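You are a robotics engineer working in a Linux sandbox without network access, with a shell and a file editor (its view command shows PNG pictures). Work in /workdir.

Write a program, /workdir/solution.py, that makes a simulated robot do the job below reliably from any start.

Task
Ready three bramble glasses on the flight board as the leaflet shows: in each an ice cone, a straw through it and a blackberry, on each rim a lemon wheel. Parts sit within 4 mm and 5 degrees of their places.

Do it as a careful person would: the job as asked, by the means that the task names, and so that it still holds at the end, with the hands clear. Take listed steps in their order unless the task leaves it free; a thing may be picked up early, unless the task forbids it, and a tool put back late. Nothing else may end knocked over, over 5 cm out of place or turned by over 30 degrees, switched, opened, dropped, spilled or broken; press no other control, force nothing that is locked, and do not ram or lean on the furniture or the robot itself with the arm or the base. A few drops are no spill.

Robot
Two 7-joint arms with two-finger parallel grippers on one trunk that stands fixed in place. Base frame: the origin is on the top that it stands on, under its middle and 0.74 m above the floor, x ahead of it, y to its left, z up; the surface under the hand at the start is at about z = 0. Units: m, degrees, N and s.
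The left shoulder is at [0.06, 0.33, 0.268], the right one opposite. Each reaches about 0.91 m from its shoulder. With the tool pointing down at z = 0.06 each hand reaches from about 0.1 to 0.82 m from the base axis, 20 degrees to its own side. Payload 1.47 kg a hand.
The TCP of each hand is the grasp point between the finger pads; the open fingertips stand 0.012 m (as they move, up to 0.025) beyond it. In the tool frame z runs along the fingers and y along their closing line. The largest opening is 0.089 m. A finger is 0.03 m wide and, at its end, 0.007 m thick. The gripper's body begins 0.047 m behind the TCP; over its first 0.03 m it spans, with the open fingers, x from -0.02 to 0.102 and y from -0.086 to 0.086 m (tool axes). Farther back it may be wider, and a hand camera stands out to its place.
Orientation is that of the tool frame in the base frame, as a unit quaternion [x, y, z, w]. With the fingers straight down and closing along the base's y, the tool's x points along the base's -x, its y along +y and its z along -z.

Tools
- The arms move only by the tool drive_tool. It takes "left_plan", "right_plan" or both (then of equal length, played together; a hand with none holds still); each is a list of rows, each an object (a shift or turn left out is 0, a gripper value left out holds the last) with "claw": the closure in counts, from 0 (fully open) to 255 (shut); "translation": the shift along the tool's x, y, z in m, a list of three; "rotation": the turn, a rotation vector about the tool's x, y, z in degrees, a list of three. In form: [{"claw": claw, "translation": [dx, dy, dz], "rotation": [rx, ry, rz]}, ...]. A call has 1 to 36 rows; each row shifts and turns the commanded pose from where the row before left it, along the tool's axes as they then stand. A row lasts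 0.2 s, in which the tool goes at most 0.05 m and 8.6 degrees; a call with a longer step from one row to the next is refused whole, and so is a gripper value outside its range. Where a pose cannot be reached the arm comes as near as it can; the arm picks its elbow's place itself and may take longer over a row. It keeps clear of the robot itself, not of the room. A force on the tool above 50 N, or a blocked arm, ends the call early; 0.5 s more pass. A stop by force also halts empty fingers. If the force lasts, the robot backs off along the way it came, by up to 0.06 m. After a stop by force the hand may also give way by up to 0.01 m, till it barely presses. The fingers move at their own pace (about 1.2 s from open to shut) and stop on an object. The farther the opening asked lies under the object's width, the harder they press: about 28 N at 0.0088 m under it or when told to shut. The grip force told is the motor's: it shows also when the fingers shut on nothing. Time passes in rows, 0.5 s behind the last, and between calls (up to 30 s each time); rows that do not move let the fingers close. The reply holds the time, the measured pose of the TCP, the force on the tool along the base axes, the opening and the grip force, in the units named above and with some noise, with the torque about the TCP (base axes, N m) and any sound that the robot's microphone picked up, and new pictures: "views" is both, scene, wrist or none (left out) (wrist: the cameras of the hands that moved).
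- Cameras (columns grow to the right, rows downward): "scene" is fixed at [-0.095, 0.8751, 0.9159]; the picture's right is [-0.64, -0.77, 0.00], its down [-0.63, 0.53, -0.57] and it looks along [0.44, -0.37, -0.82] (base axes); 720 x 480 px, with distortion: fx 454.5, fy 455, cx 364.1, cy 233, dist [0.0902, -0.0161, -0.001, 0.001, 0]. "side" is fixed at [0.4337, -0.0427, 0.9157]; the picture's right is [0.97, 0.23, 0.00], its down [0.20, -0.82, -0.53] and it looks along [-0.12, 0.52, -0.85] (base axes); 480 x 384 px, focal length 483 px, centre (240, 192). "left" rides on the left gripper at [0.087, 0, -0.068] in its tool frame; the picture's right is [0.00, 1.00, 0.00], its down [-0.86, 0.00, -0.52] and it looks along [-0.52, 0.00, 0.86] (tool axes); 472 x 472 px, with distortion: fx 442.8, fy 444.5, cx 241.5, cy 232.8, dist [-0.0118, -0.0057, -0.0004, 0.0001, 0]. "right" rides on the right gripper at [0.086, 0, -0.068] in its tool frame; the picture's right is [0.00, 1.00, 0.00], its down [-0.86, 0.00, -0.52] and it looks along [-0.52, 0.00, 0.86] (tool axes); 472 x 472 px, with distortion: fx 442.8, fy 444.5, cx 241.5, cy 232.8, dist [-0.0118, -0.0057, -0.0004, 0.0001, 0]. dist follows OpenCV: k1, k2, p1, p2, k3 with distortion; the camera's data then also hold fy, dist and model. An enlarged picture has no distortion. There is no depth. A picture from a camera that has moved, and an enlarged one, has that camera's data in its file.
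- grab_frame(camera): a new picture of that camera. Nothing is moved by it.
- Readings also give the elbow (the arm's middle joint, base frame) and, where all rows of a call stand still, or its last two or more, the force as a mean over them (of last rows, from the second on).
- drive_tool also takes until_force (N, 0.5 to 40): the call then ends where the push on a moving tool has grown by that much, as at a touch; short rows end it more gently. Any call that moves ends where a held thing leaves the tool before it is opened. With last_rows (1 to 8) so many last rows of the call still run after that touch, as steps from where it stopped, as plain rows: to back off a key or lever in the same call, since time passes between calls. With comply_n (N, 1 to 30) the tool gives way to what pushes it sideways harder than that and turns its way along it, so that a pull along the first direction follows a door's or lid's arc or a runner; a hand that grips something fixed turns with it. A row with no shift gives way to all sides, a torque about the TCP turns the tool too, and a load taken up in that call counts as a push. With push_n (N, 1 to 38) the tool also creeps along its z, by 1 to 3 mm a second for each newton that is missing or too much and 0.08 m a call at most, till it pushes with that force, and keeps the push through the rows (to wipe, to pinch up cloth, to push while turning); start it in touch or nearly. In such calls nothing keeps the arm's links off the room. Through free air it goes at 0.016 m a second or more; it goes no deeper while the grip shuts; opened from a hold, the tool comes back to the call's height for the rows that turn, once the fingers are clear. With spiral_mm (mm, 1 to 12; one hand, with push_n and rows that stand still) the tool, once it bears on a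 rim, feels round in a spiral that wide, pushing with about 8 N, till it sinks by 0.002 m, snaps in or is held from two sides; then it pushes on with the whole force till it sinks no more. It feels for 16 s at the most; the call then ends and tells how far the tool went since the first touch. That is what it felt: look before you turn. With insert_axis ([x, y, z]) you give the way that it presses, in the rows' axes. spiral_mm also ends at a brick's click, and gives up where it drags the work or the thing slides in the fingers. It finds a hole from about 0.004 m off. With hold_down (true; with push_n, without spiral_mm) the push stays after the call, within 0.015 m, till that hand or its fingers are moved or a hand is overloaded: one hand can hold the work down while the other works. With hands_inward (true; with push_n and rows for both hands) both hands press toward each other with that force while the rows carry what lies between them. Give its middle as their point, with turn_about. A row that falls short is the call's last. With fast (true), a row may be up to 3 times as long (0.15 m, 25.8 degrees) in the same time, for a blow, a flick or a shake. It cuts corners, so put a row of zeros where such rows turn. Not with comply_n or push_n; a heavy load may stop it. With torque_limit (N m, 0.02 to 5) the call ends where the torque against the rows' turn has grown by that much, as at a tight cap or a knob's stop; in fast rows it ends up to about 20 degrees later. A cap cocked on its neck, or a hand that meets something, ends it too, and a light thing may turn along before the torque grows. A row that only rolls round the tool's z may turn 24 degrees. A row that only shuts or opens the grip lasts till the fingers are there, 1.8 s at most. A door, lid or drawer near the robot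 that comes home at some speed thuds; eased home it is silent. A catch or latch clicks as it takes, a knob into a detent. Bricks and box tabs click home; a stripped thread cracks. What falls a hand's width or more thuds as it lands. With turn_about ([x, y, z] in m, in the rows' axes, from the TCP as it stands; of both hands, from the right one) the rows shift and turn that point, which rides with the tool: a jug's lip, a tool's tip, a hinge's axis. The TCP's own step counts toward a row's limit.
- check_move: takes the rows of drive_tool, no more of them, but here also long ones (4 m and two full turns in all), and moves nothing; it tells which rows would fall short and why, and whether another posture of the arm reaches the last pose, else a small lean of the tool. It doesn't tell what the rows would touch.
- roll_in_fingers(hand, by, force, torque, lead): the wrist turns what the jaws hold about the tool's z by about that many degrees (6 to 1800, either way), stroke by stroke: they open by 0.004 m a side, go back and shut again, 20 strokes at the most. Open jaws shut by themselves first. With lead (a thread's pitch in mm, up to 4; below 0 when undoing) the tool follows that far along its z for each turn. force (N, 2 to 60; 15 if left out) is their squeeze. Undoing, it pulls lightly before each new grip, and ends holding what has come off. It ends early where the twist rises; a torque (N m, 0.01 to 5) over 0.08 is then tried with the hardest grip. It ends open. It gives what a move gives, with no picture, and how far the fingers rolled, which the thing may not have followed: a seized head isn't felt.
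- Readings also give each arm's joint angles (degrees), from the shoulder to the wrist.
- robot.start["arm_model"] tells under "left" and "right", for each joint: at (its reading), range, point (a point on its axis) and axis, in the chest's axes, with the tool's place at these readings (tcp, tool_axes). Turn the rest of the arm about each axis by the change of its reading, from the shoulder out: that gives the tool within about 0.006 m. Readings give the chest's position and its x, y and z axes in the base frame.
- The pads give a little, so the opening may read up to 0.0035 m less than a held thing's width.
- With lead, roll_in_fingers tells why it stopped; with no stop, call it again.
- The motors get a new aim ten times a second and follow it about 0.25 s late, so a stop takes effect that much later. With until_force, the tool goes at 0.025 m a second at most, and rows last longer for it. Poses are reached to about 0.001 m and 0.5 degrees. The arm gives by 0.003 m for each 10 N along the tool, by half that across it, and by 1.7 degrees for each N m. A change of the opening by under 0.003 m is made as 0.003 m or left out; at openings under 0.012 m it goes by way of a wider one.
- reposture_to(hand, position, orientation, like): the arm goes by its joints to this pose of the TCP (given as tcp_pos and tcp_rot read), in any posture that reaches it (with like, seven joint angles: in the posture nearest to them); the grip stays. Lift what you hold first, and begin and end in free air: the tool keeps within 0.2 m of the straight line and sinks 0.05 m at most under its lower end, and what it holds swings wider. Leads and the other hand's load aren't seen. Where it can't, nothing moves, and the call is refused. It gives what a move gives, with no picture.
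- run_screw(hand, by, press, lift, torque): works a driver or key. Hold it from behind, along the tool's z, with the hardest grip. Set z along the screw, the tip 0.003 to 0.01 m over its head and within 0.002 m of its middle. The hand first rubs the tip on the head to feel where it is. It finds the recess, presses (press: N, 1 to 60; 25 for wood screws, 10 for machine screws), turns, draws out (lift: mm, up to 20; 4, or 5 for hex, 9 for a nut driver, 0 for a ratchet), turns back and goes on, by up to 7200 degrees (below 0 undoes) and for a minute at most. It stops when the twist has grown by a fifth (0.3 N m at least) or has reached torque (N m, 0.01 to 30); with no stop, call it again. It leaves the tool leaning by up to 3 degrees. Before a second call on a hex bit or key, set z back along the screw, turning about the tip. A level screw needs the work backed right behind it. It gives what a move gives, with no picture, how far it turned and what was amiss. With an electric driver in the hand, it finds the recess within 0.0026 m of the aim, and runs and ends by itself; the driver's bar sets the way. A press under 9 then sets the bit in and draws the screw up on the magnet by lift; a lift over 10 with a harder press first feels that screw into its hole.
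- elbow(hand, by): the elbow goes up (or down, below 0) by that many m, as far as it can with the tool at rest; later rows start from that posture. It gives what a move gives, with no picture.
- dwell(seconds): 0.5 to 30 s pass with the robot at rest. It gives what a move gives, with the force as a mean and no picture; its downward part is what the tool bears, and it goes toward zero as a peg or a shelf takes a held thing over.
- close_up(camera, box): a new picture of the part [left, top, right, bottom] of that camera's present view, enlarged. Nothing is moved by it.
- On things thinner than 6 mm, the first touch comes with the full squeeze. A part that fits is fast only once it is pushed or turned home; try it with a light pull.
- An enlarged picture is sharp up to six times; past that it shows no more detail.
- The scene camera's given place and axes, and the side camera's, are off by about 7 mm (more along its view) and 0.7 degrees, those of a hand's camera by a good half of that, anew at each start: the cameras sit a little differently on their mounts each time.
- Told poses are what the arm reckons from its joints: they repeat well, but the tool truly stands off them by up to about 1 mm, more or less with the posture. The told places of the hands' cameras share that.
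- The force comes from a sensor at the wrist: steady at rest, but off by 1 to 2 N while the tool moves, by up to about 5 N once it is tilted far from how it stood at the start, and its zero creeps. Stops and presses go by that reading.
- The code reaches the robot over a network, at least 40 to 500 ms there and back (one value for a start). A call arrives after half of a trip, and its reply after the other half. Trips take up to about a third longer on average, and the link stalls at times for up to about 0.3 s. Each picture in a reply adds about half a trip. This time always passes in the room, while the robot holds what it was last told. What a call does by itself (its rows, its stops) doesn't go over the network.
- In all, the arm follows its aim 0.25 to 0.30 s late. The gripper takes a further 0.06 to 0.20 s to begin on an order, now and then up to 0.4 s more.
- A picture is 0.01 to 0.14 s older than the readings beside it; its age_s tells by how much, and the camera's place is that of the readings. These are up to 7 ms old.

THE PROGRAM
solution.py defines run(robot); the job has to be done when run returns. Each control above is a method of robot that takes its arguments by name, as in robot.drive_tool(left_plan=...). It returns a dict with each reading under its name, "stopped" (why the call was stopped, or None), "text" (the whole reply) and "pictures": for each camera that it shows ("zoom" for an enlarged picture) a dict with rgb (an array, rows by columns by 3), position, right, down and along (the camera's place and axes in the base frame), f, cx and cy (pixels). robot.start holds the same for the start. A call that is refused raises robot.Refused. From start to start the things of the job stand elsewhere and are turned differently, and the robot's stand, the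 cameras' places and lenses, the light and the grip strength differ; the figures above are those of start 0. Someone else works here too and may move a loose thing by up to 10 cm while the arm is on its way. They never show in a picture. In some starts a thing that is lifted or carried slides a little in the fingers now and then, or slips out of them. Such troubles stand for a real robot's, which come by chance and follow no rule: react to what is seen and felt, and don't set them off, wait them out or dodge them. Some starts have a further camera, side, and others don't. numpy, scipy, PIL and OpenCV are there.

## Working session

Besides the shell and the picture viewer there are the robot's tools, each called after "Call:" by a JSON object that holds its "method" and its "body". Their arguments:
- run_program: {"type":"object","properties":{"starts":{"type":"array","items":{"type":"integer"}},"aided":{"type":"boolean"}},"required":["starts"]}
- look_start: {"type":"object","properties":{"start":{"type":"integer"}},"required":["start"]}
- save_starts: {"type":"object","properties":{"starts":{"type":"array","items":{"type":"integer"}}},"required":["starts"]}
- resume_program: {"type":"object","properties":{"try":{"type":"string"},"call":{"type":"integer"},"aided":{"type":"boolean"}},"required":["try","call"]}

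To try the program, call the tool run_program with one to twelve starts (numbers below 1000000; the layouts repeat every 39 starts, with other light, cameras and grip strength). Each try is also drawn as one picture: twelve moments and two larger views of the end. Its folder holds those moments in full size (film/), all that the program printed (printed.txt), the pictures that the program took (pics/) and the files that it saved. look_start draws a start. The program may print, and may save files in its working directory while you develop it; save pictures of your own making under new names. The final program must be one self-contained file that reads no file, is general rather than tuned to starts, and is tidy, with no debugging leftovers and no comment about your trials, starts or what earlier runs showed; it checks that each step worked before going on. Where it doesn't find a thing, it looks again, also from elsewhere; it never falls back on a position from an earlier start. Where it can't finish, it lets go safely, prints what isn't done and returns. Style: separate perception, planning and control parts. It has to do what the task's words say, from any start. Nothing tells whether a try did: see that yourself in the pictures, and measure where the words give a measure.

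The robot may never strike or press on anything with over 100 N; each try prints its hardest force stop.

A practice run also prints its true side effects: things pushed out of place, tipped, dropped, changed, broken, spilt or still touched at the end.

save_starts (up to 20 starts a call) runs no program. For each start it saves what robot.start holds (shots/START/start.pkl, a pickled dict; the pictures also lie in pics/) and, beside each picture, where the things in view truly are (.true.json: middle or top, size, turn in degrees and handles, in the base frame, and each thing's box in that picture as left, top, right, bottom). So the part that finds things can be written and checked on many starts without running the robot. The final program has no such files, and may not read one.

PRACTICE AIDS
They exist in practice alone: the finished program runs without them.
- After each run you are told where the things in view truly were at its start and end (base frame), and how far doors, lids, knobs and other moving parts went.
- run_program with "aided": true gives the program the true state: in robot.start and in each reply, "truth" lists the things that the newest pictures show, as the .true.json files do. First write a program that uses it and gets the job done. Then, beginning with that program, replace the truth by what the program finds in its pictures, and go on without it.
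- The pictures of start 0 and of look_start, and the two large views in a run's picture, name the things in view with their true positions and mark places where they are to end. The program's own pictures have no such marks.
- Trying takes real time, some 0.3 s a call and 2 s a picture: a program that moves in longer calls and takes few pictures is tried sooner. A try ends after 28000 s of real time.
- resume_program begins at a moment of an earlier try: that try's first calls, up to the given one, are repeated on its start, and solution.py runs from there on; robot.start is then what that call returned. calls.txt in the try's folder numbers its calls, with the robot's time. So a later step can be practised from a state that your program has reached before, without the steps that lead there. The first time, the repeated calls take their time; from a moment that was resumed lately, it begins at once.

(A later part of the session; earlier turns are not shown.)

```bash
cd /workdir; mkdir -p dev; cat > dev/summ.py <<'E'
import pickle,json,glob,numpy as np,cv2
for s in range(39):
    d=pickle.load(open(f'shots/{s}/start.pkl','rb'))
    th={}
    for f in glob.glob(f'shots/{s}/pics/*.true.json'):
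        for t in json.load(open(f))['things']:
            th[(t['name'],tuple(t['centre']))]=t
    print('==',s,list(d['pictures']),d['left_tcp_pos'],d['right_tcp_pos'],d['chest position'],'scene',d['pictures']['scene']['position'],d['pictures']['scene']['rgb'].shape,d['pictures']['left']['rgb'].shape,d['pictures']['left']['f'])
    for n in sorted(set(k[0] for k in th)):
        l=[t for k,t in th.items() if k[0]==n]
        print('  ',n,l[0]['size'],l[0]['foot_top_z'],[(t['centre'][:2],t['yaw']) for t in l])
E
python3 dev/summ.py
```

```text
== 0 ['scene', 'right', 'left', 'side'] [0.4271, 0.4508, 0.3219] [0.3883, 0.0489, 0.3376] [-0.0, -0.0001, 0.2683] scene [-0.095   0.8751  0.9159] (480, 720, 3) (472, 472, 3) 442.8
   flight board [0.33, 0.11, 0.018] [0.0, 0.018] [([0.223, 0.578], 133.0)]
   garnish blackberry [0.022, 0.019, 0.018] [0.004, 0.022] [([0.459, 0.494], -10.0), ([0.459, 0.448], -1.0), ([0.459, 0.402], 8.0)]
   ice cone [0.058, 0.058, 0.1] [0.004, 0.104] [([0.28, 0.293], -88.0), ([0.37, 0.295], -18.0), ([0.46, 0.298], 52.0)]
   lemon wheel [0.042, 0.007, 0.041] [0.012, 0.053] [([0.443, 0.65], 27.0), ([0.464, 0.61], 27.0), ([0.484, 0.57], 27.0)]
   purple straw [0.006, 0.006, 0.16] [0.008, 0.168] [([0.425, 0.192], -90.0), ([0.47, 0.192], -90.0), ([0.515, 0.192], -90.0)]
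   serving glass [0.082, 0.082, 0.096] [0.0, 0.096] [([0.193, 0.843], 82.0), ([0.465, 0.779], 56.0), ([0.328, 0.805], -157.0)]
== 1 ['scene', 'right', 'left', 'side'] [0.4051, 0.4959, 0.2838] [0.462, 0.0314, 0.2795] [0.0, -0.0001, 0.2681] scene [-0.0858 -0.3849  1.1575] (480, 720, 3) (472, 472, 3) 442.8
   flight board [0.33, 0.11, 0.018] [0.0, 0.018] [([0.258, 0.394], -96.0)]
   garnish blackberry [0.022, 0.019, 0.018] [0.004, 0.022] [([0.405, 0.357], -4.0), ([0.41, 0.311], 5.0), ([0.416, 0.266], 14.0)]
   ice cone [0.058, 0.058, 0.1] [0.004, 0.104] [([0.231, 0.142], -97.0), ([0.32, 0.131], -27.0), ([0.41, 0.12], 43.0)]
   lemon wheel [0.042, 0.007, 0.041] [0.012, 0.053] [([0.424, 0.542], -12.0), ([0.414, 0.498], -12.0), ([0.405, 0.454], -12.0)]
   purple straw [0.006, 0.006, 0.16] [0.008, 0.168] [([0.242, -0.007], -101.0), ([0.286, -0.015], -101.0), ([0.331, -0.024], -101.0)]
   serving glass [0.082, 0.082, 0.096] [0.0, 0.096] [([0.085, 0.576], -146.0), ([0.232, 0.691], 21.0), ([0.487, 0.688], -118.0)]
== 2 ['scene', 'right', 'left', 'side'] [0.4377, 0.1507, 0.2761] [0.4076, -0.2189, 0.2737] [0.0, 0.0, 0.2681] scene [ 0.5175 -1.0792  0.8122] (480, 720, 3) (472, 472, 3) 442.8
   flight board [0.33, 0.11, 0.018] [0.0, 0.018] [([0.338, 0.025], -88.0)]
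   garnish blackberry [0.022, 0.019, 0.018] [0.004, 0.022] [([0.463, -0.021], -12.0), ([0.462, -0.067], -3.0), ([0.46, -0.113], 6.0)]
   ice cone [0.058, 0.058, 0.1] [0.004, 0.104] [([0.23, -0.215], -92.0), ([0.32, -0.217], -22.0), ([0.41, -0.22], 48.0)]
   lemon wheel [0.042, 0.007, 0.041] [0.012, 0.053] [([0.446, 0.151], 15.0), ([0.458, 0.108], 15.0), ([0.469, 0.064], 15.0)]
   purple straw [0.006, 0.006, 0.16] [0.008, 0.168] [([0.289, -0.354], -100.0), ([0.334, -0.362], -100.0), ([0.378, -0.369], -100.0)]
   serving glass [0.082, 0.082, 0.096] [0.0, 0.096] [([0.36, 0.261], -167.0), ([0.55, 0.354], -52.0), ([0.285, 0.387], 8.0)]
== 3 ['scene', 'right', 'left', 'side'] [0.3619, 0.4762, 0.3348] [0.4618, 0.0299, 0.3473] [-0.0001, 0.0, 0.2682] scene [ 0.5857 -0.4381  0.7223] (480, 720, 3) (472, 472, 3) 442.8
   flight board [0.33, 0.11, 0.018] [0.0, 0.018] [([0.268, 0.226], 90.0)]
   garnish blackberry [0.022, 0.019, 0.018] [0.004, 0.022] [([0.387, 0.176], 15.0), ([0.407, 0.135], 24.0), ([0.426, 0.093], 33.0)]
   ice cone [0.058, 0.058, 0.1] [0.004, 0.104] [([0.255, -0.021], -92.0), ([0.345, -0.025], -22.0), ([0.435, -0.029], 48.0)]
   lemon wheel [0.042, 0.007, 0.041] [0.012, 0.053] [([0.443, 0.359], -16.0), ([0.43, 0.316], -16.0), ([0.417, 0.273], -16.0)]
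   purple straw [0.006, 0.006, 0.16] [0.008, 0.168] [([0.264, -0.154], -70.0), ([0.306, -0.138], -70.0), ([0.348, -0.123], -70.0)]
   serving glass [0.082, 0.082, 0.096] [0.0, 0.096] [([0.089, 0.462], 22.0), ([0.419, 0.491], -44.0), ([0.254, 0.528], -88.0)]
== 4 ['scene', 'right', 'left', 'side'] [0.0688, 0.7306, 0.3527] [0.4604, 0.047, 0.252] [0.0001, 0.0001, 0.2682] scene [-0.032  -0.1787  0.8429] (480, 720, 3) (472, 472, 3) 442.8
   flight board [0.33, 0.11, 0.018] [0.0, 0.018] [([0.169, 0.519], -162.0)]
   garnish blackberry [0.022, 0.019, 0.018] [0.004, 0.022] [([0.401, 0.458], -5.0), ([0.406, 0.412], 4.0), ([0.41, 0.366], 13.0)]
   ice cone [0.058, 0.058, 0.1] [0.004, 0.104] [([0.226, 0.24], -93.0), ([0.316, 0.235], -23.0), ([0.406, 0.231], 47.0)]
   lemon wheel [0.042, 0.007, 0.041] [0.012, 0.053] [([0.408, 0.645], 2.0), ([0.41, 0.6], 2.0), ([0.412, 0.555], 2.0)]
   purple straw [0.006, 0.006, 0.16] [0.008, 0.168] [([0.141, 0.104], -106.0), ([0.184, 0.091], -106.0), ([0.227, 0.078], -106.0)]
   serving glass [0.082, 0.082, 0.096] [0.0, 0.096] [([0.188, 0.879], -179.0), ([0.338, 0.745], -42.0), ([0.392, 0.874], 80.0)]
== 5 ['scene', 'right', 'left', 'side'] [0.3713, 0.1259, 0.3398] [0.4158, -0.2022, 0.3105] [-0.0001, -0.0004, 0.2679] scene [-0.1762 -0.4292  0.8686] (480, 720, 3) (472, 472, 3) 442.8
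   flight board [0.33, 0.11, 0.018] [0.0, 0.018] [([0.333, 0.025], -92.0)]
   garnish blackberry [0.022, 0.019, 0.018] [0.004, 0.022] [([0.449, 0.01], -3.0), ([0.455, -0.036], 6.0), ([0.461, -0.081], 15.0)]
   ice cone [0.058, 0.058, 0.1] [0.004, 0.104] [([0.298, -0.223], -93.0), ([0.388, -0.228], -23.0), ([0.478, -0.232], 47.0)]
   lemon wheel [0.042, 0.007, 0.041] [0.012, 0.053] [([0.475, 0.196], 12.0), ([0.484, 0.152], 12.0), ([0.493, 0.108], 12.0)]
   purple straw [0.006, 0.006, 0.16] [0.008, 0.168] [([0.263, -0.359], -83.0), ([0.307, -0.353], -83.0), ([0.352, -0.347], -83.0)]
   serving glass [0.082, 0.082, 0.096] [0.0, 0.096] [([0.151, 0.208], 104.0), ([0.454, 0.291], -70.0), ([0.424, 0.431], -67.0)]
== 6 ['scene', 'right', 'left', 'side'] [0.4073, 0.4736, 0.3031] [0.4617, 0.0333, 0.2761] [-0.0001, 0.0002, 0.2679] scene [-0.06   -0.2761  0.7387] (480, 720, 3) (472, 472, 3) 442.8
   flight board [0.33, 0.11, 0.018] [0.0, 0.018] [([0.157, 0.562], 41.0)]
   garnish blackberry [0.022, 0.019, 0.018] [0.004, 0.022] [([0.381, 0.549], 1.0), ([0.39, 0.504], 10.0), ([0.399, 0.459], 19.0)]
   ice cone [0.058, 0.058, 0.1] [0.004, 0.104] [([0.236, 0.334], -94.0), ([0.325, 0.327], -24.0), ([0.415, 0.32], 46.0)]
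   lemon wheel [0.042, 0.007, 0.041] [0.012, 0.053] [([0.447, 0.722], 1.0), ([0.447, 0.677], 1.0), ([0.448, 0.632], 1.0)]
   purple straw [0.006, 0.006, 0.16] [0.008, 0.168] [([0.172, 0.169], -76.0), ([0.215, 0.181], -76.0), ([0.259, 0.192], -76.0)]
   serving glass [0.082, 0.082, 0.096] [0.0, 0.096] [([0.156, 0.815], 8.0), ([0.424, 0.821], -43.0), ([0.4, 0.946], 18.0)]
== 7 ['scene', 'right', 'left', 'side'] [0.3682, 0.4996, 0.302] [0.3881, 0.0555, 0.288] [0.0, 0.0001, 0.268] scene [-0.1741  0.8807  0.9466] (480, 720, 3) (472, 472, 3) 442.8
   flight board [0.33, 0.11, 0.018] [0.0, 0.018] [([0.121, 0.592], 103.0)]
   garnish blackberry [0.022, 0.019, 0.018] [0.004, 0.022] [([0.324, 0.622], -1.0), ([0.331, 0.577], 8.0), ([0.338, 0.531], 17.0)]
   ice cone [0.058, 0.058, 0.1] [0.004, 0.104] [([0.198, 0.331], -92.0), ([0.288, 0.327], -22.0), ([0.378, 0.324], 48.0)]
   lemon wheel [0.042, 0.007, 0.041] [0.012, 0.053] [([0.421, 0.762], 2.0), ([0.422, 0.717], 2.0), ([0.424, 0.672], 2.0)]
   purple straw [0.006, 0.006, 0.16] [0.008, 0.168] [([0.255, 0.178], -86.0), ([0.3, 0.181], -86.0), ([0.345, 0.184], -86.0)]
   serving glass [0.082, 0.082, 0.096] [0.0, 0.096] [([0.097, 0.833], -92.0), ([0.329, 0.727], 76.0), ([0.374, 0.857], -124.0)]
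== 8 ['scene', 'right', 'left', 'side'] [0.4069, 0.2206, 0.3282] [0.3749, -0.1128, 0.352] [-0.0001, -0.0002, 0.268] scene [ 0.5667 -0.6452  0.62  ] (480, 720, 3) (472, 472, 3) 442.8
   flight board [0.33, 0.11, 0.018] [0.0, 0.018] [([0.288, 0.083], -96.0)]
   garnish blackberry [0.022, 0.019, 0.018] [0.004, 0.022] [([0.438, 0.053], -13.0), ([0.436, 0.007], -4.0), ([0.434, -0.039], 5.0)]
   ice cone [0.058, 0.058, 0.1] [0.004, 0.104] [([0.257, -0.177], -91.0), ([0.347, -0.179], -21.0), ([0.437, -0.18], 49.0)]
   lemon wheel [0.042, 0.007, 0.041] [0.012, 0.053] [([0.413, 0.236], 9.0), ([0.42, 0.191], 9.0), ([0.427, 0.147], 9.0)]
   purple straw [0.006, 0.006, 0.16] [0.008, 0.168] [([0.394, -0.285], -108.0), ([0.437, -0.299], -107.0), ([0.48, -0.313], -108.0)]
   serving glass [0.082, 0.082, 0.096] [0.0, 0.096] [([0.284, 0.329], -84.0), ([0.53, 0.373], -116.0), ([0.195, 0.439], 102.0)]
== 9 ['scene', 'right', 'left', 'side'] [0.3589, 0.1565, 0.3457] [0.3551, -0.1646, 0.3407] [0.0, 0.0, 0.268] scene [ 0.319  -0.7205  0.6728] (480, 720, 3) (472, 472, 3) 442.8
   flight board [0.33, 0.11, 0.018] [0.0, 0.018] [([0.215, 0.028], 112.0)]
   garnish blackberry [0.022, 0.019, 0.018] [0.004, 0.022] [([0.435, 0.005], -19.0), ([0.428, -0.041], -10.0), ([0.421, -0.086], -1.0)]
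   ice cone [0.058, 0.058, 0.1] [0.004, 0.104] [([0.3, -0.22], -90.0), ([0.39, -0.22], -20.0), ([0.48, -0.22], 50.0)]
   lemon wheel [0.042, 0.007, 0.041] [0.012, 0.053] [([0.38, 0.197], 2.0), ([0.381, 0.152], 2.0), ([0.382, 0.107], 2.0)]
   purple straw [0.006, 0.006, 0.16] [0.008, 0.168] [([0.402, -0.328], -108.0), ([0.445, -0.341], -108.0), ([0.488, -0.355], -108.0)]
   serving glass [0.082, 0.082, 0.096] [0.0, 0.096] [([0.25, 0.277], -73.0), ([0.375, 0.328], -72.0), ([0.511, 0.439], -73.0)]
== 10 ['scene', 'right', 'left', 'side'] [0.4349, 0.1597, 0.249] [0.4152, -0.2044, 0.302] [-0.0, -0.0001, 0.2681] scene [-0.1756 -0.408   0.8545] (480, 720, 3) (472, 472, 3) 442.8
   flight board [0.33, 0.11, 0.018] [0.0, 0.018] [([0.291, 0.016], -103.0)]
   garnish blackberry [0.022, 0.019, 0.018] [0.004, 0.022] [([0.461, -0.006], -15.0), ([0.456, -0.051], -6.0), ([0.452, -0.097], 3.0)]
   ice cone [0.058, 0.058, 0.1] [0.004, 0.104] [([0.268, -0.225], -89.0), ([0.358, -0.224], -19.0), ([0.448, -0.222], 51.0)]
   lemon wheel [0.042, 0.007, 0.041] [0.012, 0.053] [([0.469, 0.164], -17.0), ([0.456, 0.121], -17.0), ([0.443, 0.078], -17.0)]
   purple straw [0.006, 0.006, 0.16] [0.008, 0.168] [([0.231, -0.319], -99.0), ([0.275, -0.326], -99.0), ([0.32, -0.334], -99.0)]
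   serving glass [0.082, 0.082, 0.096] [0.0, 0.096] [([0.085, 0.206], 173.0), ([0.427, 0.394], 110.0), ([0.246, 0.358], 73.0)]
== 11 ['scene', 'right', 'left', 'side'] [0.4296, 0.1724, 0.2961] [0.4826, -0.2766, 0.2561] [0.0001, -0.0, 0.2681] scene [ 0.1316 -1.0011  0.9288] (480, 720, 3) (472, 472, 3) 442.8
   flight board [0.33, 0.11, 0.018] [0.0, 0.018] [([0.326, 0.033], 92.0)]
   garnish blackberry [0.022, 0.019, 0.018] [0.004, 0.022] [([0.453, -0.01], -5.0), ([0.457, -0.055], 4.0), ([0.461, -0.101], 13.0)]
   ice cone [0.058, 0.058, 0.1] [0.004, 0.104] [([0.28, -0.205], -93.0), ([0.37, -0.21], -23.0), ([0.46, -0.214], 47.0)]
   lemon wheel [0.042, 0.007, 0.041] [0.012, 0.053] [([0.445, 0.189], -8.0), ([0.438, 0.144], -8.0), ([0.432, 0.099], -8.0)]
   purple straw [0.006, 0.006, 0.16] [0.008, 0.168] [([0.233, -0.345], -105.0), ([0.277, -0.356], -105.0), ([0.32, -0.368], -105.0)]
   serving glass [0.082, 0.082, 0.096] [0.0, 0.096] [([0.099, 0.211], 16.0), ([0.485, 0.289], 101.0), ([0.245, 0.382], 18.0)]
== 12 ['scene', 'right', 'left', 'side'] [0.4083, 0.2182, 0.2936] [0.4369, -0.1526, 0.2883] [-0.0, -0.0001, 0.2681] scene [ 0.4756 -0.9358  0.9365] (480, 720, 3) (472, 472, 3) 442.8
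   flight board [0.33, 0.11, 0.018] [0.0, 0.018] [([0.18, 0.104], 97.0)]
   garnish blackberry [0.022, 0.019, 0.018] [0.004, 0.022] [([0.453, 0.106], 15.0), ([0.472, 0.064], 24.0), ([0.491, 0.022], 33.0)]
   ice cone [0.058, 0.058, 0.1] [0.004, 0.104] [([0.277, -0.166], -96.0), ([0.367, -0.175], -26.0), ([0.456, -0.185], 44.0)]
   lemon wheel [0.042, 0.007, 0.041] [0.012, 0.053] [([0.484, 0.278], -6.0), ([0.48, 0.234], -6.0), ([0.475, 0.189], -6.0)]
   purple straw [0.006, 0.006, 0.16] [0.008, 0.168] [([0.227, -0.313], -91.0), ([0.272, -0.314], -91.0), ([0.317, -0.316], -91.0)]
   serving glass [0.082, 0.082, 0.096] [0.0, 0.096] [([0.238, 0.383], 102.0), ([0.336, 0.167], 33.0), ([0.489, 0.414], 165.0)]
== 13 ['scene', 'right', 'left', 'side'] [0.4396, 0.1444, 0.2911] [0.4335, -0.1619, 0.3014] [0.0, -0.0001, 0.268] scene [ 0.6223 -0.9419  0.8709] (480, 720, 3) (472, 472, 3) 442.8
   flight board [0.33, 0.11, 0.018] [0.0, 0.018] [([0.239, 0.056], 108.0)]
   garnish blackberry [0.022, 0.019, 0.018] [0.004, 0.022] [([0.418, 0.012], -18.0), ([0.412, -0.033], -9.0), ([0.406, -0.079], 0.0)]
   ice cone [0.058, 0.058, 0.1] [0.004, 0.104] [([0.199, -0.212], -89.0), ([0.289, -0.21], -19.0), ([0.379, -0.209], 51.0)]
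   lemon wheel [0.042, 0.007, 0.041] [0.012, 0.053] [([0.444, 0.174], -22.0), ([0.427, 0.133], -22.0), ([0.41, 0.091], -22.0)]
   purple straw [0.006, 0.006, 0.16] [0.008, 0.168] [([0.386, -0.314], -122.0), ([0.425, -0.338], -122.0), ([0.463, -0.361], -122.0)]
   serving glass [0.082, 0.082, 0.096] [0.0, 0.096] [([0.219, 0.318], -91.0), ([0.458, 0.285], -55.0), ([0.38, 0.415], 19.0)]
== 14 ['scene', 'right', 'left', 'side'] [0.4258, 0.1818, 0.2741] [0.4545, -0.1936, 0.2726] [0.0, 0.0, 0.268] scene [ 0.591  -0.9585  0.8881] (480, 720, 3) (472, 472, 3) 442.8
   flight board [0.33, 0.11, 0.018] [0.0, 0.018] [([0.262, 0.024], 95.0)]
   garnish blackberry [0.022, 0.019, 0.018] [0.004, 0.022] [([0.407, 0.0], -2.0), ([0.413, -0.046], 7.0), ([0.419, -0.092], 16.0)]
   ice cone [0.058, 0.058, 0.1] [0.004, 0.104] [([0.276, -0.235], -91.0), ([0.366, -0.235], -21.0), ([0.456, -0.236], 49.0)]
   lemon wheel [0.042, 0.007, 0.041] [0.012, 0.053] [([0.385, 0.221], 25.0), ([0.404, 0.18], 25.0), ([0.423, 0.139], 25.0)]
   purple straw [0.006, 0.006, 0.16] [0.008, 0.168] [([0.324, -0.343], -102.0), ([0.368, -0.352], -102.0), ([0.412, -0.362], -102.0)]
   serving glass [0.082, 0.082, 0.096] [0.0, 0.096] [([0.179, 0.263], -157.0), ([0.532, 0.35], -19.0), ([0.276, 0.39], 153.0)]
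== 15 ['scene', 'right', 'left', 'side'] [0.4161, 0.2023, 0.3083] [0.3627, -0.1469, 0.3394] [0.0001, -0.0001, 0.268] scene [ 0.255  -0.6187  0.7391] (480, 720, 3) (472, 472, 3) 442.8
   flight board [0.33, 0.11, 0.018] [0.0, 0.018] [([0.287, 0.066], -96.0)]
   garnish blackberry [0.022, 0.019, 0.018] [0.004, 0.022] [([0.41, 0.036], -10.0), ([0.41, -0.01], -1.0), ([0.41, -0.056], 8.0)]
   ice cone [0.058, 0.058, 0.1] [0.004, 0.104] [([0.188, -0.171], -91.0), ([0.278, -0.173], -21.0), ([0.368, -0.174], 49.0)]
   lemon wheel [0.042, 0.007, 0.041] [0.012, 0.053] [([0.415, 0.201], -7.0), ([0.41, 0.156], -7.0), ([0.405, 0.112], -7.0)]
   purple straw [0.006, 0.006, 0.16] [0.008, 0.168] [([0.35, -0.301], -97.0), ([0.394, -0.306], -97.0), ([0.439, -0.311], -97.0)]
   serving glass [0.082, 0.082, 0.096] [0.0, 0.096] [([0.118, 0.153], -101.0), ([0.221, 0.326], 87.0), ([0.467, 0.372], -26.0)]
== 16 ['scene', 'right', 'left', 'side'] [0.3975, 0.2366, 0.3407] [0.3865, -0.0618, 0.311] [0.0001, -0.0, 0.2681] scene [ 0.5335 -0.6342  0.6556] (480, 720, 3) (472, 472, 3) 442.8
   flight board [0.33, 0.11, 0.018] [0.0, 0.018] [([0.298, 0.126], 85.0)]
   garnish blackberry [0.022, 0.019, 0.018] [0.004, 0.022] [([0.45, 0.084], -3.0), ([0.455, 0.039], 6.0), ([0.461, -0.007], 15.0)]
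   ice cone [0.058, 0.058, 0.1] [0.004, 0.104] [([0.264, -0.131], -89.0), ([0.354, -0.128], -19.0), ([0.444, -0.126], 51.0)]
   lemon wheel [0.042, 0.007, 0.041] [0.012, 0.053] [([0.466, 0.279], -12.0), ([0.457, 0.235], -12.0), ([0.448, 0.191], -12.0)]
   purple straw [0.006, 0.006, 0.16] [0.008, 0.168] [([0.199, -0.235], -100.0), ([0.243, -0.243], -100.0), ([0.288, -0.251], -100.0)]
< truncated lines 119-156 >
....0)]
   garnish blackberry [0.022, 0.019, 0.018] [0.004, 0.022] [([0.373, 0.029], -30.0), ([0.357, -0.015], -21.0), ([0.341, -0.058], -12.0)]
   ice cone [0.058, 0.058, 0.1] [0.004, 0.104] [([0.241, -0.183], -91.0), ([0.331, -0.183], -21.0), ([0.421, -0.184], 49.0)]
   lemon wheel [0.042, 0.007, 0.041] [0.012, 0.053] [([0.413, 0.199], -7.0), ([0.407, 0.155], -7.0), ([0.402, 0.11], -7.0)]
   purple straw [0.006, 0.006, 0.16] [0.008, 0.168] [([0.279, -0.317], -73.0), ([0.322, -0.304], -73.0), ([0.365, -0.291], -73.0)]
   serving glass [0.082, 0.082, 0.096] [0.0, 0.096] [([0.16, 0.443], 12.0), ([0.411, 0.29], -90.0), ([0.34, 0.408], -128.0)]
== 23 ['scene', 'right', 'left', 'side'] [0.0686, 0.7305, 0.3129] [0.3897, 0.0383, 0.3506] [-0.0002, -0.0, 0.2681] scene [ 0.6083 -0.2293  0.6766] (480, 720, 3) (472, 472, 3) 442.8
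   flight board [0.33, 0.11, 0.018] [0.0, 0.018] [([0.18, 0.541], 147.0)]
   garnish blackberry [0.022, 0.019, 0.018] [0.004, 0.022] [([0.455, 0.503], -24.0), ([0.444, 0.458], -15.0), ([0.433, 0.414], -6.0)]
   ice cone [0.058, 0.058, 0.1] [0.004, 0.104] [([0.249, 0.28], -86.0), ([0.339, 0.286], -16.0), ([0.429, 0.293], 54.0)]
   lemon wheel [0.042, 0.007, 0.041] [0.012, 0.053] [([0.405, 0.681], -1.0), ([0.404, 0.636], -1.0), ([0.403, 0.591], -1.0)]
   purple straw [0.006, 0.006, 0.16] [0.008, 0.168] [([0.319, 0.128], -91.0), ([0.364, 0.127], -91.0), ([0.409, 0.127], -91.0)]
   serving glass [0.082, 0.082, 0.096] [0.0, 0.096] [([0.191, 0.782], -166.0), ([0.393, 0.794], -55.0), ([0.283, 0.91], 90.0)]
== 24 ['scene', 'right', 'left', 'side'] [0.3972, 0.2379, 0.3182] [0.4529, -0.0977, 0.2735] [0.0001, 0.0001, 0.2678] scene [ 0.0416 -0.6381  0.6419] (480, 720, 3) (472, 472, 3) 442.8
   flight board [0.33, 0.11, 0.018] [0.0, 0.018] [([0.289, 0.171], 75.0)]
   garnish blackberry [0.022, 0.019, 0.018] [0.004, 0.022] [([0.46, 0.075], -7.0), ([0.463, 0.029], 2.0), ([0.465, -0.017], 11.0)]
   ice cone [0.058, 0.058, 0.1] [0.004, 0.104] [([0.293, -0.117], -93.0), ([0.383, -0.122], -23.0), ([0.473, -0.127], 47.0)]
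   lemon wheel [0.042, 0.007, 0.041] [0.012, 0.053] [([0.467, 0.253], 21.0), ([0.483, 0.211], 21.0), ([0.499, 0.169], 21.0)]
   purple straw [0.006, 0.006, 0.16] [0.008, 0.168] [([0.242, -0.238], -90.0), ([0.287, -0.238], -90.0), ([0.332, -0.238], -90.0)]
   serving glass [0.082, 0.082, 0.096] [0.0, 0.096] [([0.42, 0.501], 172.0), ([0.48, 0.376], 76.0), ([0.159, 0.458], -85.0)]
== 25 ['scene', 'right', 'left', 'side'] [0.4195, 0.5097, 0.3354] [0.5342, -0.027, 0.2916] [0.0, 0.0, 0.268] scene [ 0.0658 -0.0021  1.1081] (480, 720, 3) (472, 472, 3) 442.8
   flight board [0.33, 0.11, 0.018] [0.0, 0.018] [([0.306, 0.219], -84.0)]
   garnish blackberry [0.022, 0.019, 0.018] [0.004, 0.022] [([0.458, 0.2], -11.0), ([0.457, 0.154], -2.0), ([0.457, 0.108], 7.0)]
   ice cone [0.058, 0.058, 0.1] [0.004, 0.104] [([0.24, -0.032], -86.0), ([0.33, -0.026], -16.0), ([0.42, -0.02], 54.0)]
   lemon wheel [0.042, 0.007, 0.041] [0.012, 0.053] [([0.437, 0.361], -4.0), ([0.434, 0.316], -4.0), ([0.431, 0.271], -4.0)]
   purple straw [0.006, 0.006, 0.16] [0.008, 0.168] [([0.21, -0.153], -79.0), ([0.255, -0.144], -79.0), ([0.299, -0.136], -79.0)]
   serving glass [0.082, 0.082, 0.096] [0.0, 0.096] [([0.182, 0.484], 32.0), ([0.376, 0.455], 86.0), ([0.387, 0.614], 140.0)]
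== 26 ['scene', 'right', 'left', 'side'] [0.4406, 0.1418, 0.2901] [0.3728, -0.1203, 0.3353] [-0.0, -0.0001, 0.2681] scene [ 0.2226 -0.6139  0.776 ] (480, 720, 3) (472, 472, 3) 442.8
   flight board [0.33, 0.11, 0.018] [0.0, 0.018] [([0.208, 0.095], 119.0)]
   garnish blackberry [0.022, 0.019, 0.018] [0.004, 0.022] [([0.411, -0.009], 22.0), ([0.436, -0.048], 31.0), ([0.46, -0.087], 40.0)]
   ice cone [0.058, 0.058, 0.1] [0.004, 0.104] [([0.291, -0.201], -90.0), ([0.381, -0.201], -20.0), ([0.471, -0.202], 50.0)]
   lemon wheel [0.042, 0.007, 0.041] [0.012, 0.053] [([0.394, 0.165], -3.0), ([0.392, 0.121], -3.0), ([0.389, 0.076], -3.0)]
   purple straw [0.006, 0.006, 0.16] [0.008, 0.168] [([0.293, -0.305], -121.0), ([0.332, -0.328], -121.0), ([0.371, -0.352], -121.0)]
   serving glass [0.082, 0.082, 0.096] [0.0, 0.096] [([0.468, 0.408], 141.0), ([0.411, 0.268], -49.0), ([0.215, 0.411], 116.0)]
== 27 ['scene', 'right', 'left', 'side'] [0.3559, 0.5328, 0.324] [0.5173, 0.0298, 0.2541] [-0.0, -0.0001, 0.2681] scene [ 0.0384 -0.049   0.9652] (480, 720, 3) (472, 472, 3) 442.8
   flight board [0.33, 0.11, 0.018] [0.0, 0.018] [([0.247, 0.543], -122.0)]
   garnish blackberry [0.022, 0.019, 0.018] [0.004, 0.022] [([0.464, 0.509], -10.0), ([0.463, 0.463], -1.0), ([0.463, 0.417], 8.0)]
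   ice cone [0.058, 0.058, 0.1] [0.004, 0.104] [([0.255, 0.286], -89.0), ([0.345, 0.288], -19.0), ([0.435, 0.29], 51.0)]
   lemon wheel [0.042, 0.007, 0.041] [0.012, 0.053] [([0.475, 0.682], 0.0), ([0.475, 0.637], 0.0), ([0.475, 0.592], 0.0)]
   purple straw [0.006, 0.006, 0.16] [0.008, 0.168] [([0.299, 0.143], -98.0), ([0.344, 0.136], -98.0), ([0.388, 0.13], -98.0)]
   serving glass [0.082, 0.082, 0.096] [0.0, 0.096] [([0.133, 0.793], 9.0), ([0.411, 0.786], 95.0), ([0.232, 0.943], -45.0)]
== 28 ['scene', 'right', 'left', 'side'] [0.4284, 0.1759, 0.2539] [0.3564, -0.1612, 0.3353] [0.0, 0.0002, 0.2679] scene [-0.1317 -0.3329  0.9122] (480, 720, 3) (472, 472, 3) 442.8
   flight board [0.33, 0.11, 0.018] [0.0, 0.018] [([0.218, 0.03], 124.0)]
   garnish blackberry [0.022, 0.019, 0.018] [0.004, 0.022] [([0.43, -0.031], -10.0), ([0.43, -0.077], -1.0), ([0.43, -0.123], 8.0)]
   ice cone [0.058, 0.058, 0.1] [0.004, 0.104] [([0.26, -0.221], -94.0), ([0.35, -0.227], -24.0), ([0.44, -0.232], 46.0)]
   lemon wheel [0.042, 0.007, 0.041] [0.012, 0.053] [([0.46, 0.156], 4.0), ([0.464, 0.112], 4.0), ([0.467, 0.067], 4.0)]
   purple straw [0.006, 0.006, 0.16] [0.008, 0.168] [([0.311, -0.356], -83.0), ([0.356, -0.35], -83.0), ([0.401, -0.345], -83.0)]
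   serving glass [0.082, 0.082, 0.096] [0.0, 0.096] [([0.2, 0.274], -93.0), ([0.411, 0.305], -44.0), ([0.358, 0.432], -99.0)]
== 29 ['scene', 'right', 'left', 'side'] [0.3829, 0.0818, 0.3191] [0.4241, -0.1853, 0.3011] [0.0001, 0.0001, 0.2679] scene [ 0.3152 -0.7319  0.6483] (480, 720, 3) (472, 472, 3) 442.8
   flight board [0.33, 0.11, 0.018] [0.0, 0.018] [([0.237, 0.017], -9.0)]
   garnish blackberry [0.022, 0.019, 0.018] [0.004, 0.022] [([0.464, -0.008], -8.0), ([0.466, -0.054], 1.0), ([0.467, -0.1], 10.0)]
   ice cone [0.058, 0.058, 0.1] [0.004, 0.104] [([0.281, -0.22], -90.0), ([0.371, -0.22], -20.0), ([0.461, -0.219], 50.0)]
   lemon wheel [0.042, 0.007, 0.041] [0.012, 0.053] [([0.483, 0.157], -9.0), ([0.476, 0.113], -9.0), ([0.469, 0.068], -9.0)]
   purple straw [0.006, 0.006, 0.16] [0.008, 0.168] [([0.272, -0.326], -103.0), ([0.316, -0.336], -103.0), ([0.36, -0.345], -103.0)]
   serving glass [0.082, 0.082, 0.096] [0.0, 0.096] [([0.206, 0.297], -179.0), ([0.352, 0.244], -7.0), ([0.483, 0.365], -2.0)]
== 30 ['scene', 'right', 'left', 'side'] [0.3606, 0.1514, 0.3171] [0.4064, -0.221, 0.2754] [0.0001, 0.0001, 0.2679] scene [ 0.5598 -0.6229  0.7833] (480, 720, 3) (472, 472, 3) 442.8
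   flight board [0.33, 0.11, 0.018] [0.0, 0.018] [([0.35, 0.037], -92.0)]
   garnish blackberry [0.022, 0.019, 0.018] [0.004, 0.022] [([0.483, 0.006], -5.0), ([0.487, -0.04], 4.0), ([0.491, -0.086], 13.0)]
   ice cone [0.058, 0.058, 0.1] [0.004, 0.104] [([0.291, -0.208], -95.0), ([0.381, -0.217], -25.0), ([0.47, -0.225], 45.0)]
   lemon wheel [0.042, 0.007, 0.041] [0.012, 0.053] [([0.496, 0.198], 1.0), ([0.497, 0.153], 1.0), ([0.497, 0.108], 1.0)]
   purple straw [0.006, 0.006, 0.16] [0.008, 0.168] [([0.367, -0.376], -73.0), ([0.41, -0.363], -73.0), ([0.454, -0.35], -73.0)]
   serving glass [0.082, 0.082, 0.096] [0.0, 0.096] [([0.213, 0.047], 89.0), ([0.433, 0.388], -162.0), ([0.295, 0.329], -154.0)]
== 31 ['scene', 'right', 'left', 'side'] [0.4186, 0.1964, 0.2888] [0.433, -0.2492, 0.2648] [-0.0, -0.0001, 0.268] scene [ 0.6255 -0.5587  0.7384] (480, 720, 3) (472, 472, 3) 442.8
   flight board [0.33, 0.11, 0.018] [0.0, 0.018] [([0.245, 0.023], 135.0)]
   garnish blackberry [0.022, 0.019, 0.018] [0.004, 0.022] [([0.473, 0.006], -17.0), ([0.468, -0.04], -8.0), ([0.462, -0.086], 1.0)]
   ice cone [0.058, 0.058, 0.1] [0.004, 0.104] [([0.283, -0.211], -88.0), ([0.373, -0.208], -18.0), ([0.463, -0.205], 52.0)]
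   lemon wheel [0.042, 0.007, 0.041] [0.012, 0.053] [([0.445, 0.208], 3.0), ([0.447, 0.163], 3.0), ([0.449, 0.119], 3.0)]
   purple straw [0.006, 0.006, 0.16] [0.008, 0.168] [([0.294, -0.314], -127.0), ([0.33, -0.342], -127.0), ([0.365, -0.369], -127.0)]
   serving glass [0.082, 0.082, 0.096] [0.0, 0.096] [([0.216, 0.284], 4.0), ([0.433, 0.289], 179.0), ([0.321, 0.288], -89.0)]
== 32 ['scene', 'right', 'left', 'side'] [0.4381, 0.148, 0.2818] [0.4003, -0.2328, 0.3106] [-0.0003, -0.0001, 0.2681] scene [-0.1804 -0.4293  0.8452] (480, 720, 3) (472, 472, 3) 442.8
   flight board [0.33, 0.11, 0.018] [0.0, 0.018] [([0.169, 0.049], -96.0)]
   garnish blackberry [0.022, 0.019, 0.018] [0.004, 0.022] [([0.444, -0.007], -6.0), ([0.448, -0.053], 3.0), ([0.451, -0.099], 12.0)]
   ice cone [0.058, 0.058, 0.1] [0.004, 0.104] [([0.291, -0.222], -86.0), ([0.381, -0.215], -16.0), ([0.471, -0.209], 54.0)]
   lemon wheel [0.042, 0.007, 0.041] [0.012, 0.053] [([0.43, 0.159], 9.0), ([0.437, 0.114], 9.0), ([0.444, 0.07], 9.0)]
   purple straw [0.006, 0.006, 0.16] [0.008, 0.168] [([0.402, -0.348], -74.0), ([0.445, -0.336], -74.0), ([0.489, -0.323], -74.0)]
   serving glass [0.082, 0.082, 0.096] [0.0, 0.096] [([0.227, 0.325], -107.0), ([0.389, 0.261], 68.0), ([0.384, 0.41], -46.0)]
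== 33 ['scene', 'right', 'left', 'side'] [0.3759, 0.1094, 0.309] [0.5544, -0.3115, 0.252] [0.0, -0.0, 0.2682] scene [-8.960e-02  7.000e-04  7.842e-01] (480, 720, 3) (472, 472, 3) 442.8
   flight board [0.33, 0.11, 0.018] [0.0, 0.018] [([0.345, 0.003], -88.0)]
   garnish blackberry [0.022, 0.019, 0.018] [0.004, 0.022] [([0.466, -0.017], -6.0), ([0.469, -0.063], 3.0), ([0.472, -0.109], 12.0)]
   ice cone [0.058, 0.058, 0.1] [0.004, 0.104] [([0.216, -0.231], -89.0), ([0.306, -0.229], -19.0), ([0.396, -0.228], 51.0)]
   lemon wheel [0.042, 0.007, 0.041] [0.012, 0.053] [([0.482, 0.147], -3.0), ([0.48, 0.102], -3.0), ([0.478, 0.057], -3.0)]
   purple straw [0.006, 0.006, 0.16] [0.008, 0.168] [([0.287, -0.353], -90.0), ([0.332, -0.353], -90.0), ([0.377, -0.353], -90.0)]
   serving glass [0.082, 0.082, 0.096] [0.0, 0.096] [([0.165, 0.168], 103.0), ([0.335, 0.281], 76.0), ([0.297, 0.434], -72.0)]
== 34 ['scene', 'right', 'left', 'side'] [0.4634, 0.3375, 0.2706] [0.4569, -0.0748, 0.2618] [0.0001, 0.0, 0.2682] scene [ 0.2941 -0.5902  0.775 ] (480, 720, 3) (472, 472, 3) 442.8
   flight board [0.33, 0.11, 0.018] [0.0, 0.018] [([0.149, 0.166], 2.0)]
   garnish blackberry [0.022, 0.019, 0.018] [0.004, 0.022] [([0.419, 0.061], 1.0), ([0.427, 0.016], 10.0), ([0.436, -0.029], 19.0)]
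   ice cone [0.058, 0.058, 0.1] [0.004, 0.104] [([0.144, -0.175], -87.0), ([0.234, -0.17], -17.0), ([0.323, -0.164], 53.0)]
   lemon wheel [0.042, 0.007, 0.041] [0.012, 0.053] [([0.449, 0.235], 0.0), ([0.449, 0.19], 0.0), ([0.449, 0.145], 0.0)]
   purple straw [0.006, 0.006, 0.16] [0.008, 0.168] [([0.308, -0.32], -72.0), ([0.35, -0.306], -72.0), ([0.393, -0.292], -72.0)]
   serving glass [0.082, 0.082, 0.096] [0.0, 0.096] [([0.174, 0.021], 62.0), ([0.333, 0.319], 42.0), ([0.296, 0.459], 39.0)]
== 35 ['scene', 'right', 'left', 'side'] [0.3659, 0.283, 0.3518] [0.4606, -0.0465, 0.2694] [0.0001, 0.0001, 0.2681] scene [ 0.3573 -0.5484  0.698 ] (480, 720, 3) (472, 472, 3) 442.8
   flight board [0.33, 0.11, 0.018] [0.0, 0.018] [([0.215, 0.204], -91.0)]
   garnish blackberry [0.022, 0.019, 0.018] [0.004, 0.022] [([0.41, 0.136], -10.0), ([0.41, 0.09], -1.0), ([0.41, 0.044], 8.0)]
   ice cone [0.058, 0.058, 0.1] [0.004, 0.104] [([0.237, -0.058], -93.0), ([0.327, -0.062], -23.0), ([0.416, -0.066], 47.0)]
   lemon wheel [0.042, 0.007, 0.041] [0.012, 0.053] [([0.363, 0.294], 20.0), ([0.379, 0.252], 20.0), ([0.394, 0.21], 20.0)]
   purple straw [0.006, 0.006, 0.16] [0.008, 0.168] [([0.252, -0.194], -105.0), ([0.295, -0.206], -105.0), ([0.339, -0.218], -105.0)]
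   serving glass [0.082, 0.082, 0.096] [0.0, 0.096] [([0.06, 0.441], 162.0), ([0.382, 0.401], -103.0), ([0.378, 0.574], 130.0)]
== 36 ['scene', 'right', 'left', 'side'] [0.383, 0.514, 0.2874] [0.3882, 0.0552, 0.3467] [0.0003, -0.0001, 0.2679] scene [ 0.0463 -0.1635  0.8147] (480, 720, 3) (472, 472, 3) 442.8
   flight board [0.33, 0.11, 0.018] [0.0, 0.018] [([0.195, 0.576], 35.0)]
   garnish blackberry [0.022, 0.019, 0.018] [0.004, 0.022] [([0.462, 0.474], -13.0), ([0.46, 0.428], -4.0), ([0.458, 0.382], 5.0)]
   ice cone [0.058, 0.058, 0.1] [0.004, 0.104] [([0.285, 0.271], -88.0), ([0.375, 0.274], -18.0), ([0.465, 0.277], 52.0)]
   lemon wheel [0.042, 0.007, 0.041] [0.012, 0.053] [([0.472, 0.665], -15.0), ([0.46, 0.622], -15.0), ([0.449, 0.578], -15.0)]
   purple straw [0.006, 0.006, 0.16] [0.008, 0.168] [([0.22, 0.141], -87.0), ([0.265, 0.143], -87.0), ([0.31, 0.145], -87.0)]
   serving glass [0.082, 0.082, 0.096] [0.0, 0.096] [([0.102, 0.783], 102.0), ([0.399, 0.826], -29.0), ([0.269, 0.849], -150.0)]
== 37 ['scene', 'right', 'left', 'side'] [0.4284, 0.1741, 0.2907] [0.4336, -0.1598, 0.2936] [-0.0001, 0.0, 0.2679] scene [ 0.5973 -0.6001  0.7113] (480, 720, 3) (472, 472, 3) 442.8
   flight board [0.33, 0.11, 0.018] [0.0, 0.018] [([0.258, 0.045], -91.0)]
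   garnish blackberry [0.022, 0.019, 0.018] [0.004, 0.022] [([0.405, 0.042], 8.0), ([0.419, -0.001], 17.0), ([0.434, -0.045], 26.0)]
   garnish rail [0.05, 0.13, 0.034] [0.0, 0.034] [([0.416, 0.18], -20.0)]
   ice cone [0.058, 0.058, 0.1] [0.004, 0.104] [([0.228, -0.213], -92.0), ([0.318, -0.216], -22.0), ([0.408, -0.219], 48.0)]
   lemon wheel [0.042, 0.007, 0.041] [0.012, 0.053] [([0.431, 0.222], -20.0), ([0.416, 0.18], -20.0), ([0.401, 0.138], -20.0)]
   purple straw [0.006, 0.006, 0.16] [0.008, 0.168] [([0.366, -0.342], -94.0), ([0.411, -0.345], -94.0), ([0.456, -0.348], -94.0)]
   serving glass [0.082, 0.082, 0.096] [0.0, 0.096] [([0.538, 0.364], 93.0), ([0.354, 0.398], -27.0)]
== 38 ['scene', 'right', 'left', 'side'] [0.3316, 0.2081, 0.353] [0.383, -0.0788, 0.3368] [0.0001, 0.0, 0.2682] scene [-0.0955  0.0193  0.7813] (480, 720, 3) (472, 472, 3) 442.8
   flight board [0.33, 0.11, 0.018] [0.0, 0.018] [([0.303, 0.161], 90.0)]
   garnish blackberry [0.022, 0.019, 0.018] [0.004, 0.022] [([0.414, 0.11], -4.0), ([0.419, 0.064], 5.0), ([0.423, 0.019], 14.0)]
   ice cone [0.058, 0.058, 0.1] [0.004, 0.104] [([0.241, -0.082], -90.0), ([0.331, -0.083], -20.0), ([0.421, -0.083], 50.0)]
   lemon wheel [0.042, 0.007, 0.041] [0.012, 0.053] [([0.423, 0.315], 18.0), ([0.437, 0.272], 18.0), ([0.451, 0.229], 18.0)]
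   purple straw [0.006, 0.006, 0.16] [0.008, 0.168] [([0.293, -0.221], -65.0), ([0.334, -0.202], -65.0), ([0.375, -0.183], -65.0)]
   serving glass [0.082, 0.082, 0.096] [0.0, 0.096] [([0.12, 0.449], 144.0), ([0.104, 0.175], 65.0), ([0.41, 0.461], 19.0)]
```

```bash
cd /workdir; cat > dev/mont.py <<'E'
import pickle,numpy as np,cv2,sys
def mont(ims,cols,w,h):
    ims=[cv2.resize(i,(w,h),interpolation=cv2.INTER_AREA) for i in ims]
    while len(ims)%cols: ims.append(np.zeros_like(ims[0]))
    return np.vstack([np.hstack(ims[i:i+cols]) for i in range(0,len(ims),cols)])
if __name__=='__main__':
    for name,ss in (('a',range(1,10)),('b',range(10,19))):
        ims=[]
        for s in ss:
            d=pickle.load(open(f'shots/{s}/start.pkl','rb'))
            im=d['pictures']['scene']['rgb'][:,:,::-1].copy()
            cv2.putText(im,str(s),(5,30),0,1,(0,255,0),2)
            ims.append(im)
        cv2.imwrite(f'dev/m_{name}.jpg',mont(ims,3,660,440))
E
python3 dev/mont.py
```

```text
(no output)
```

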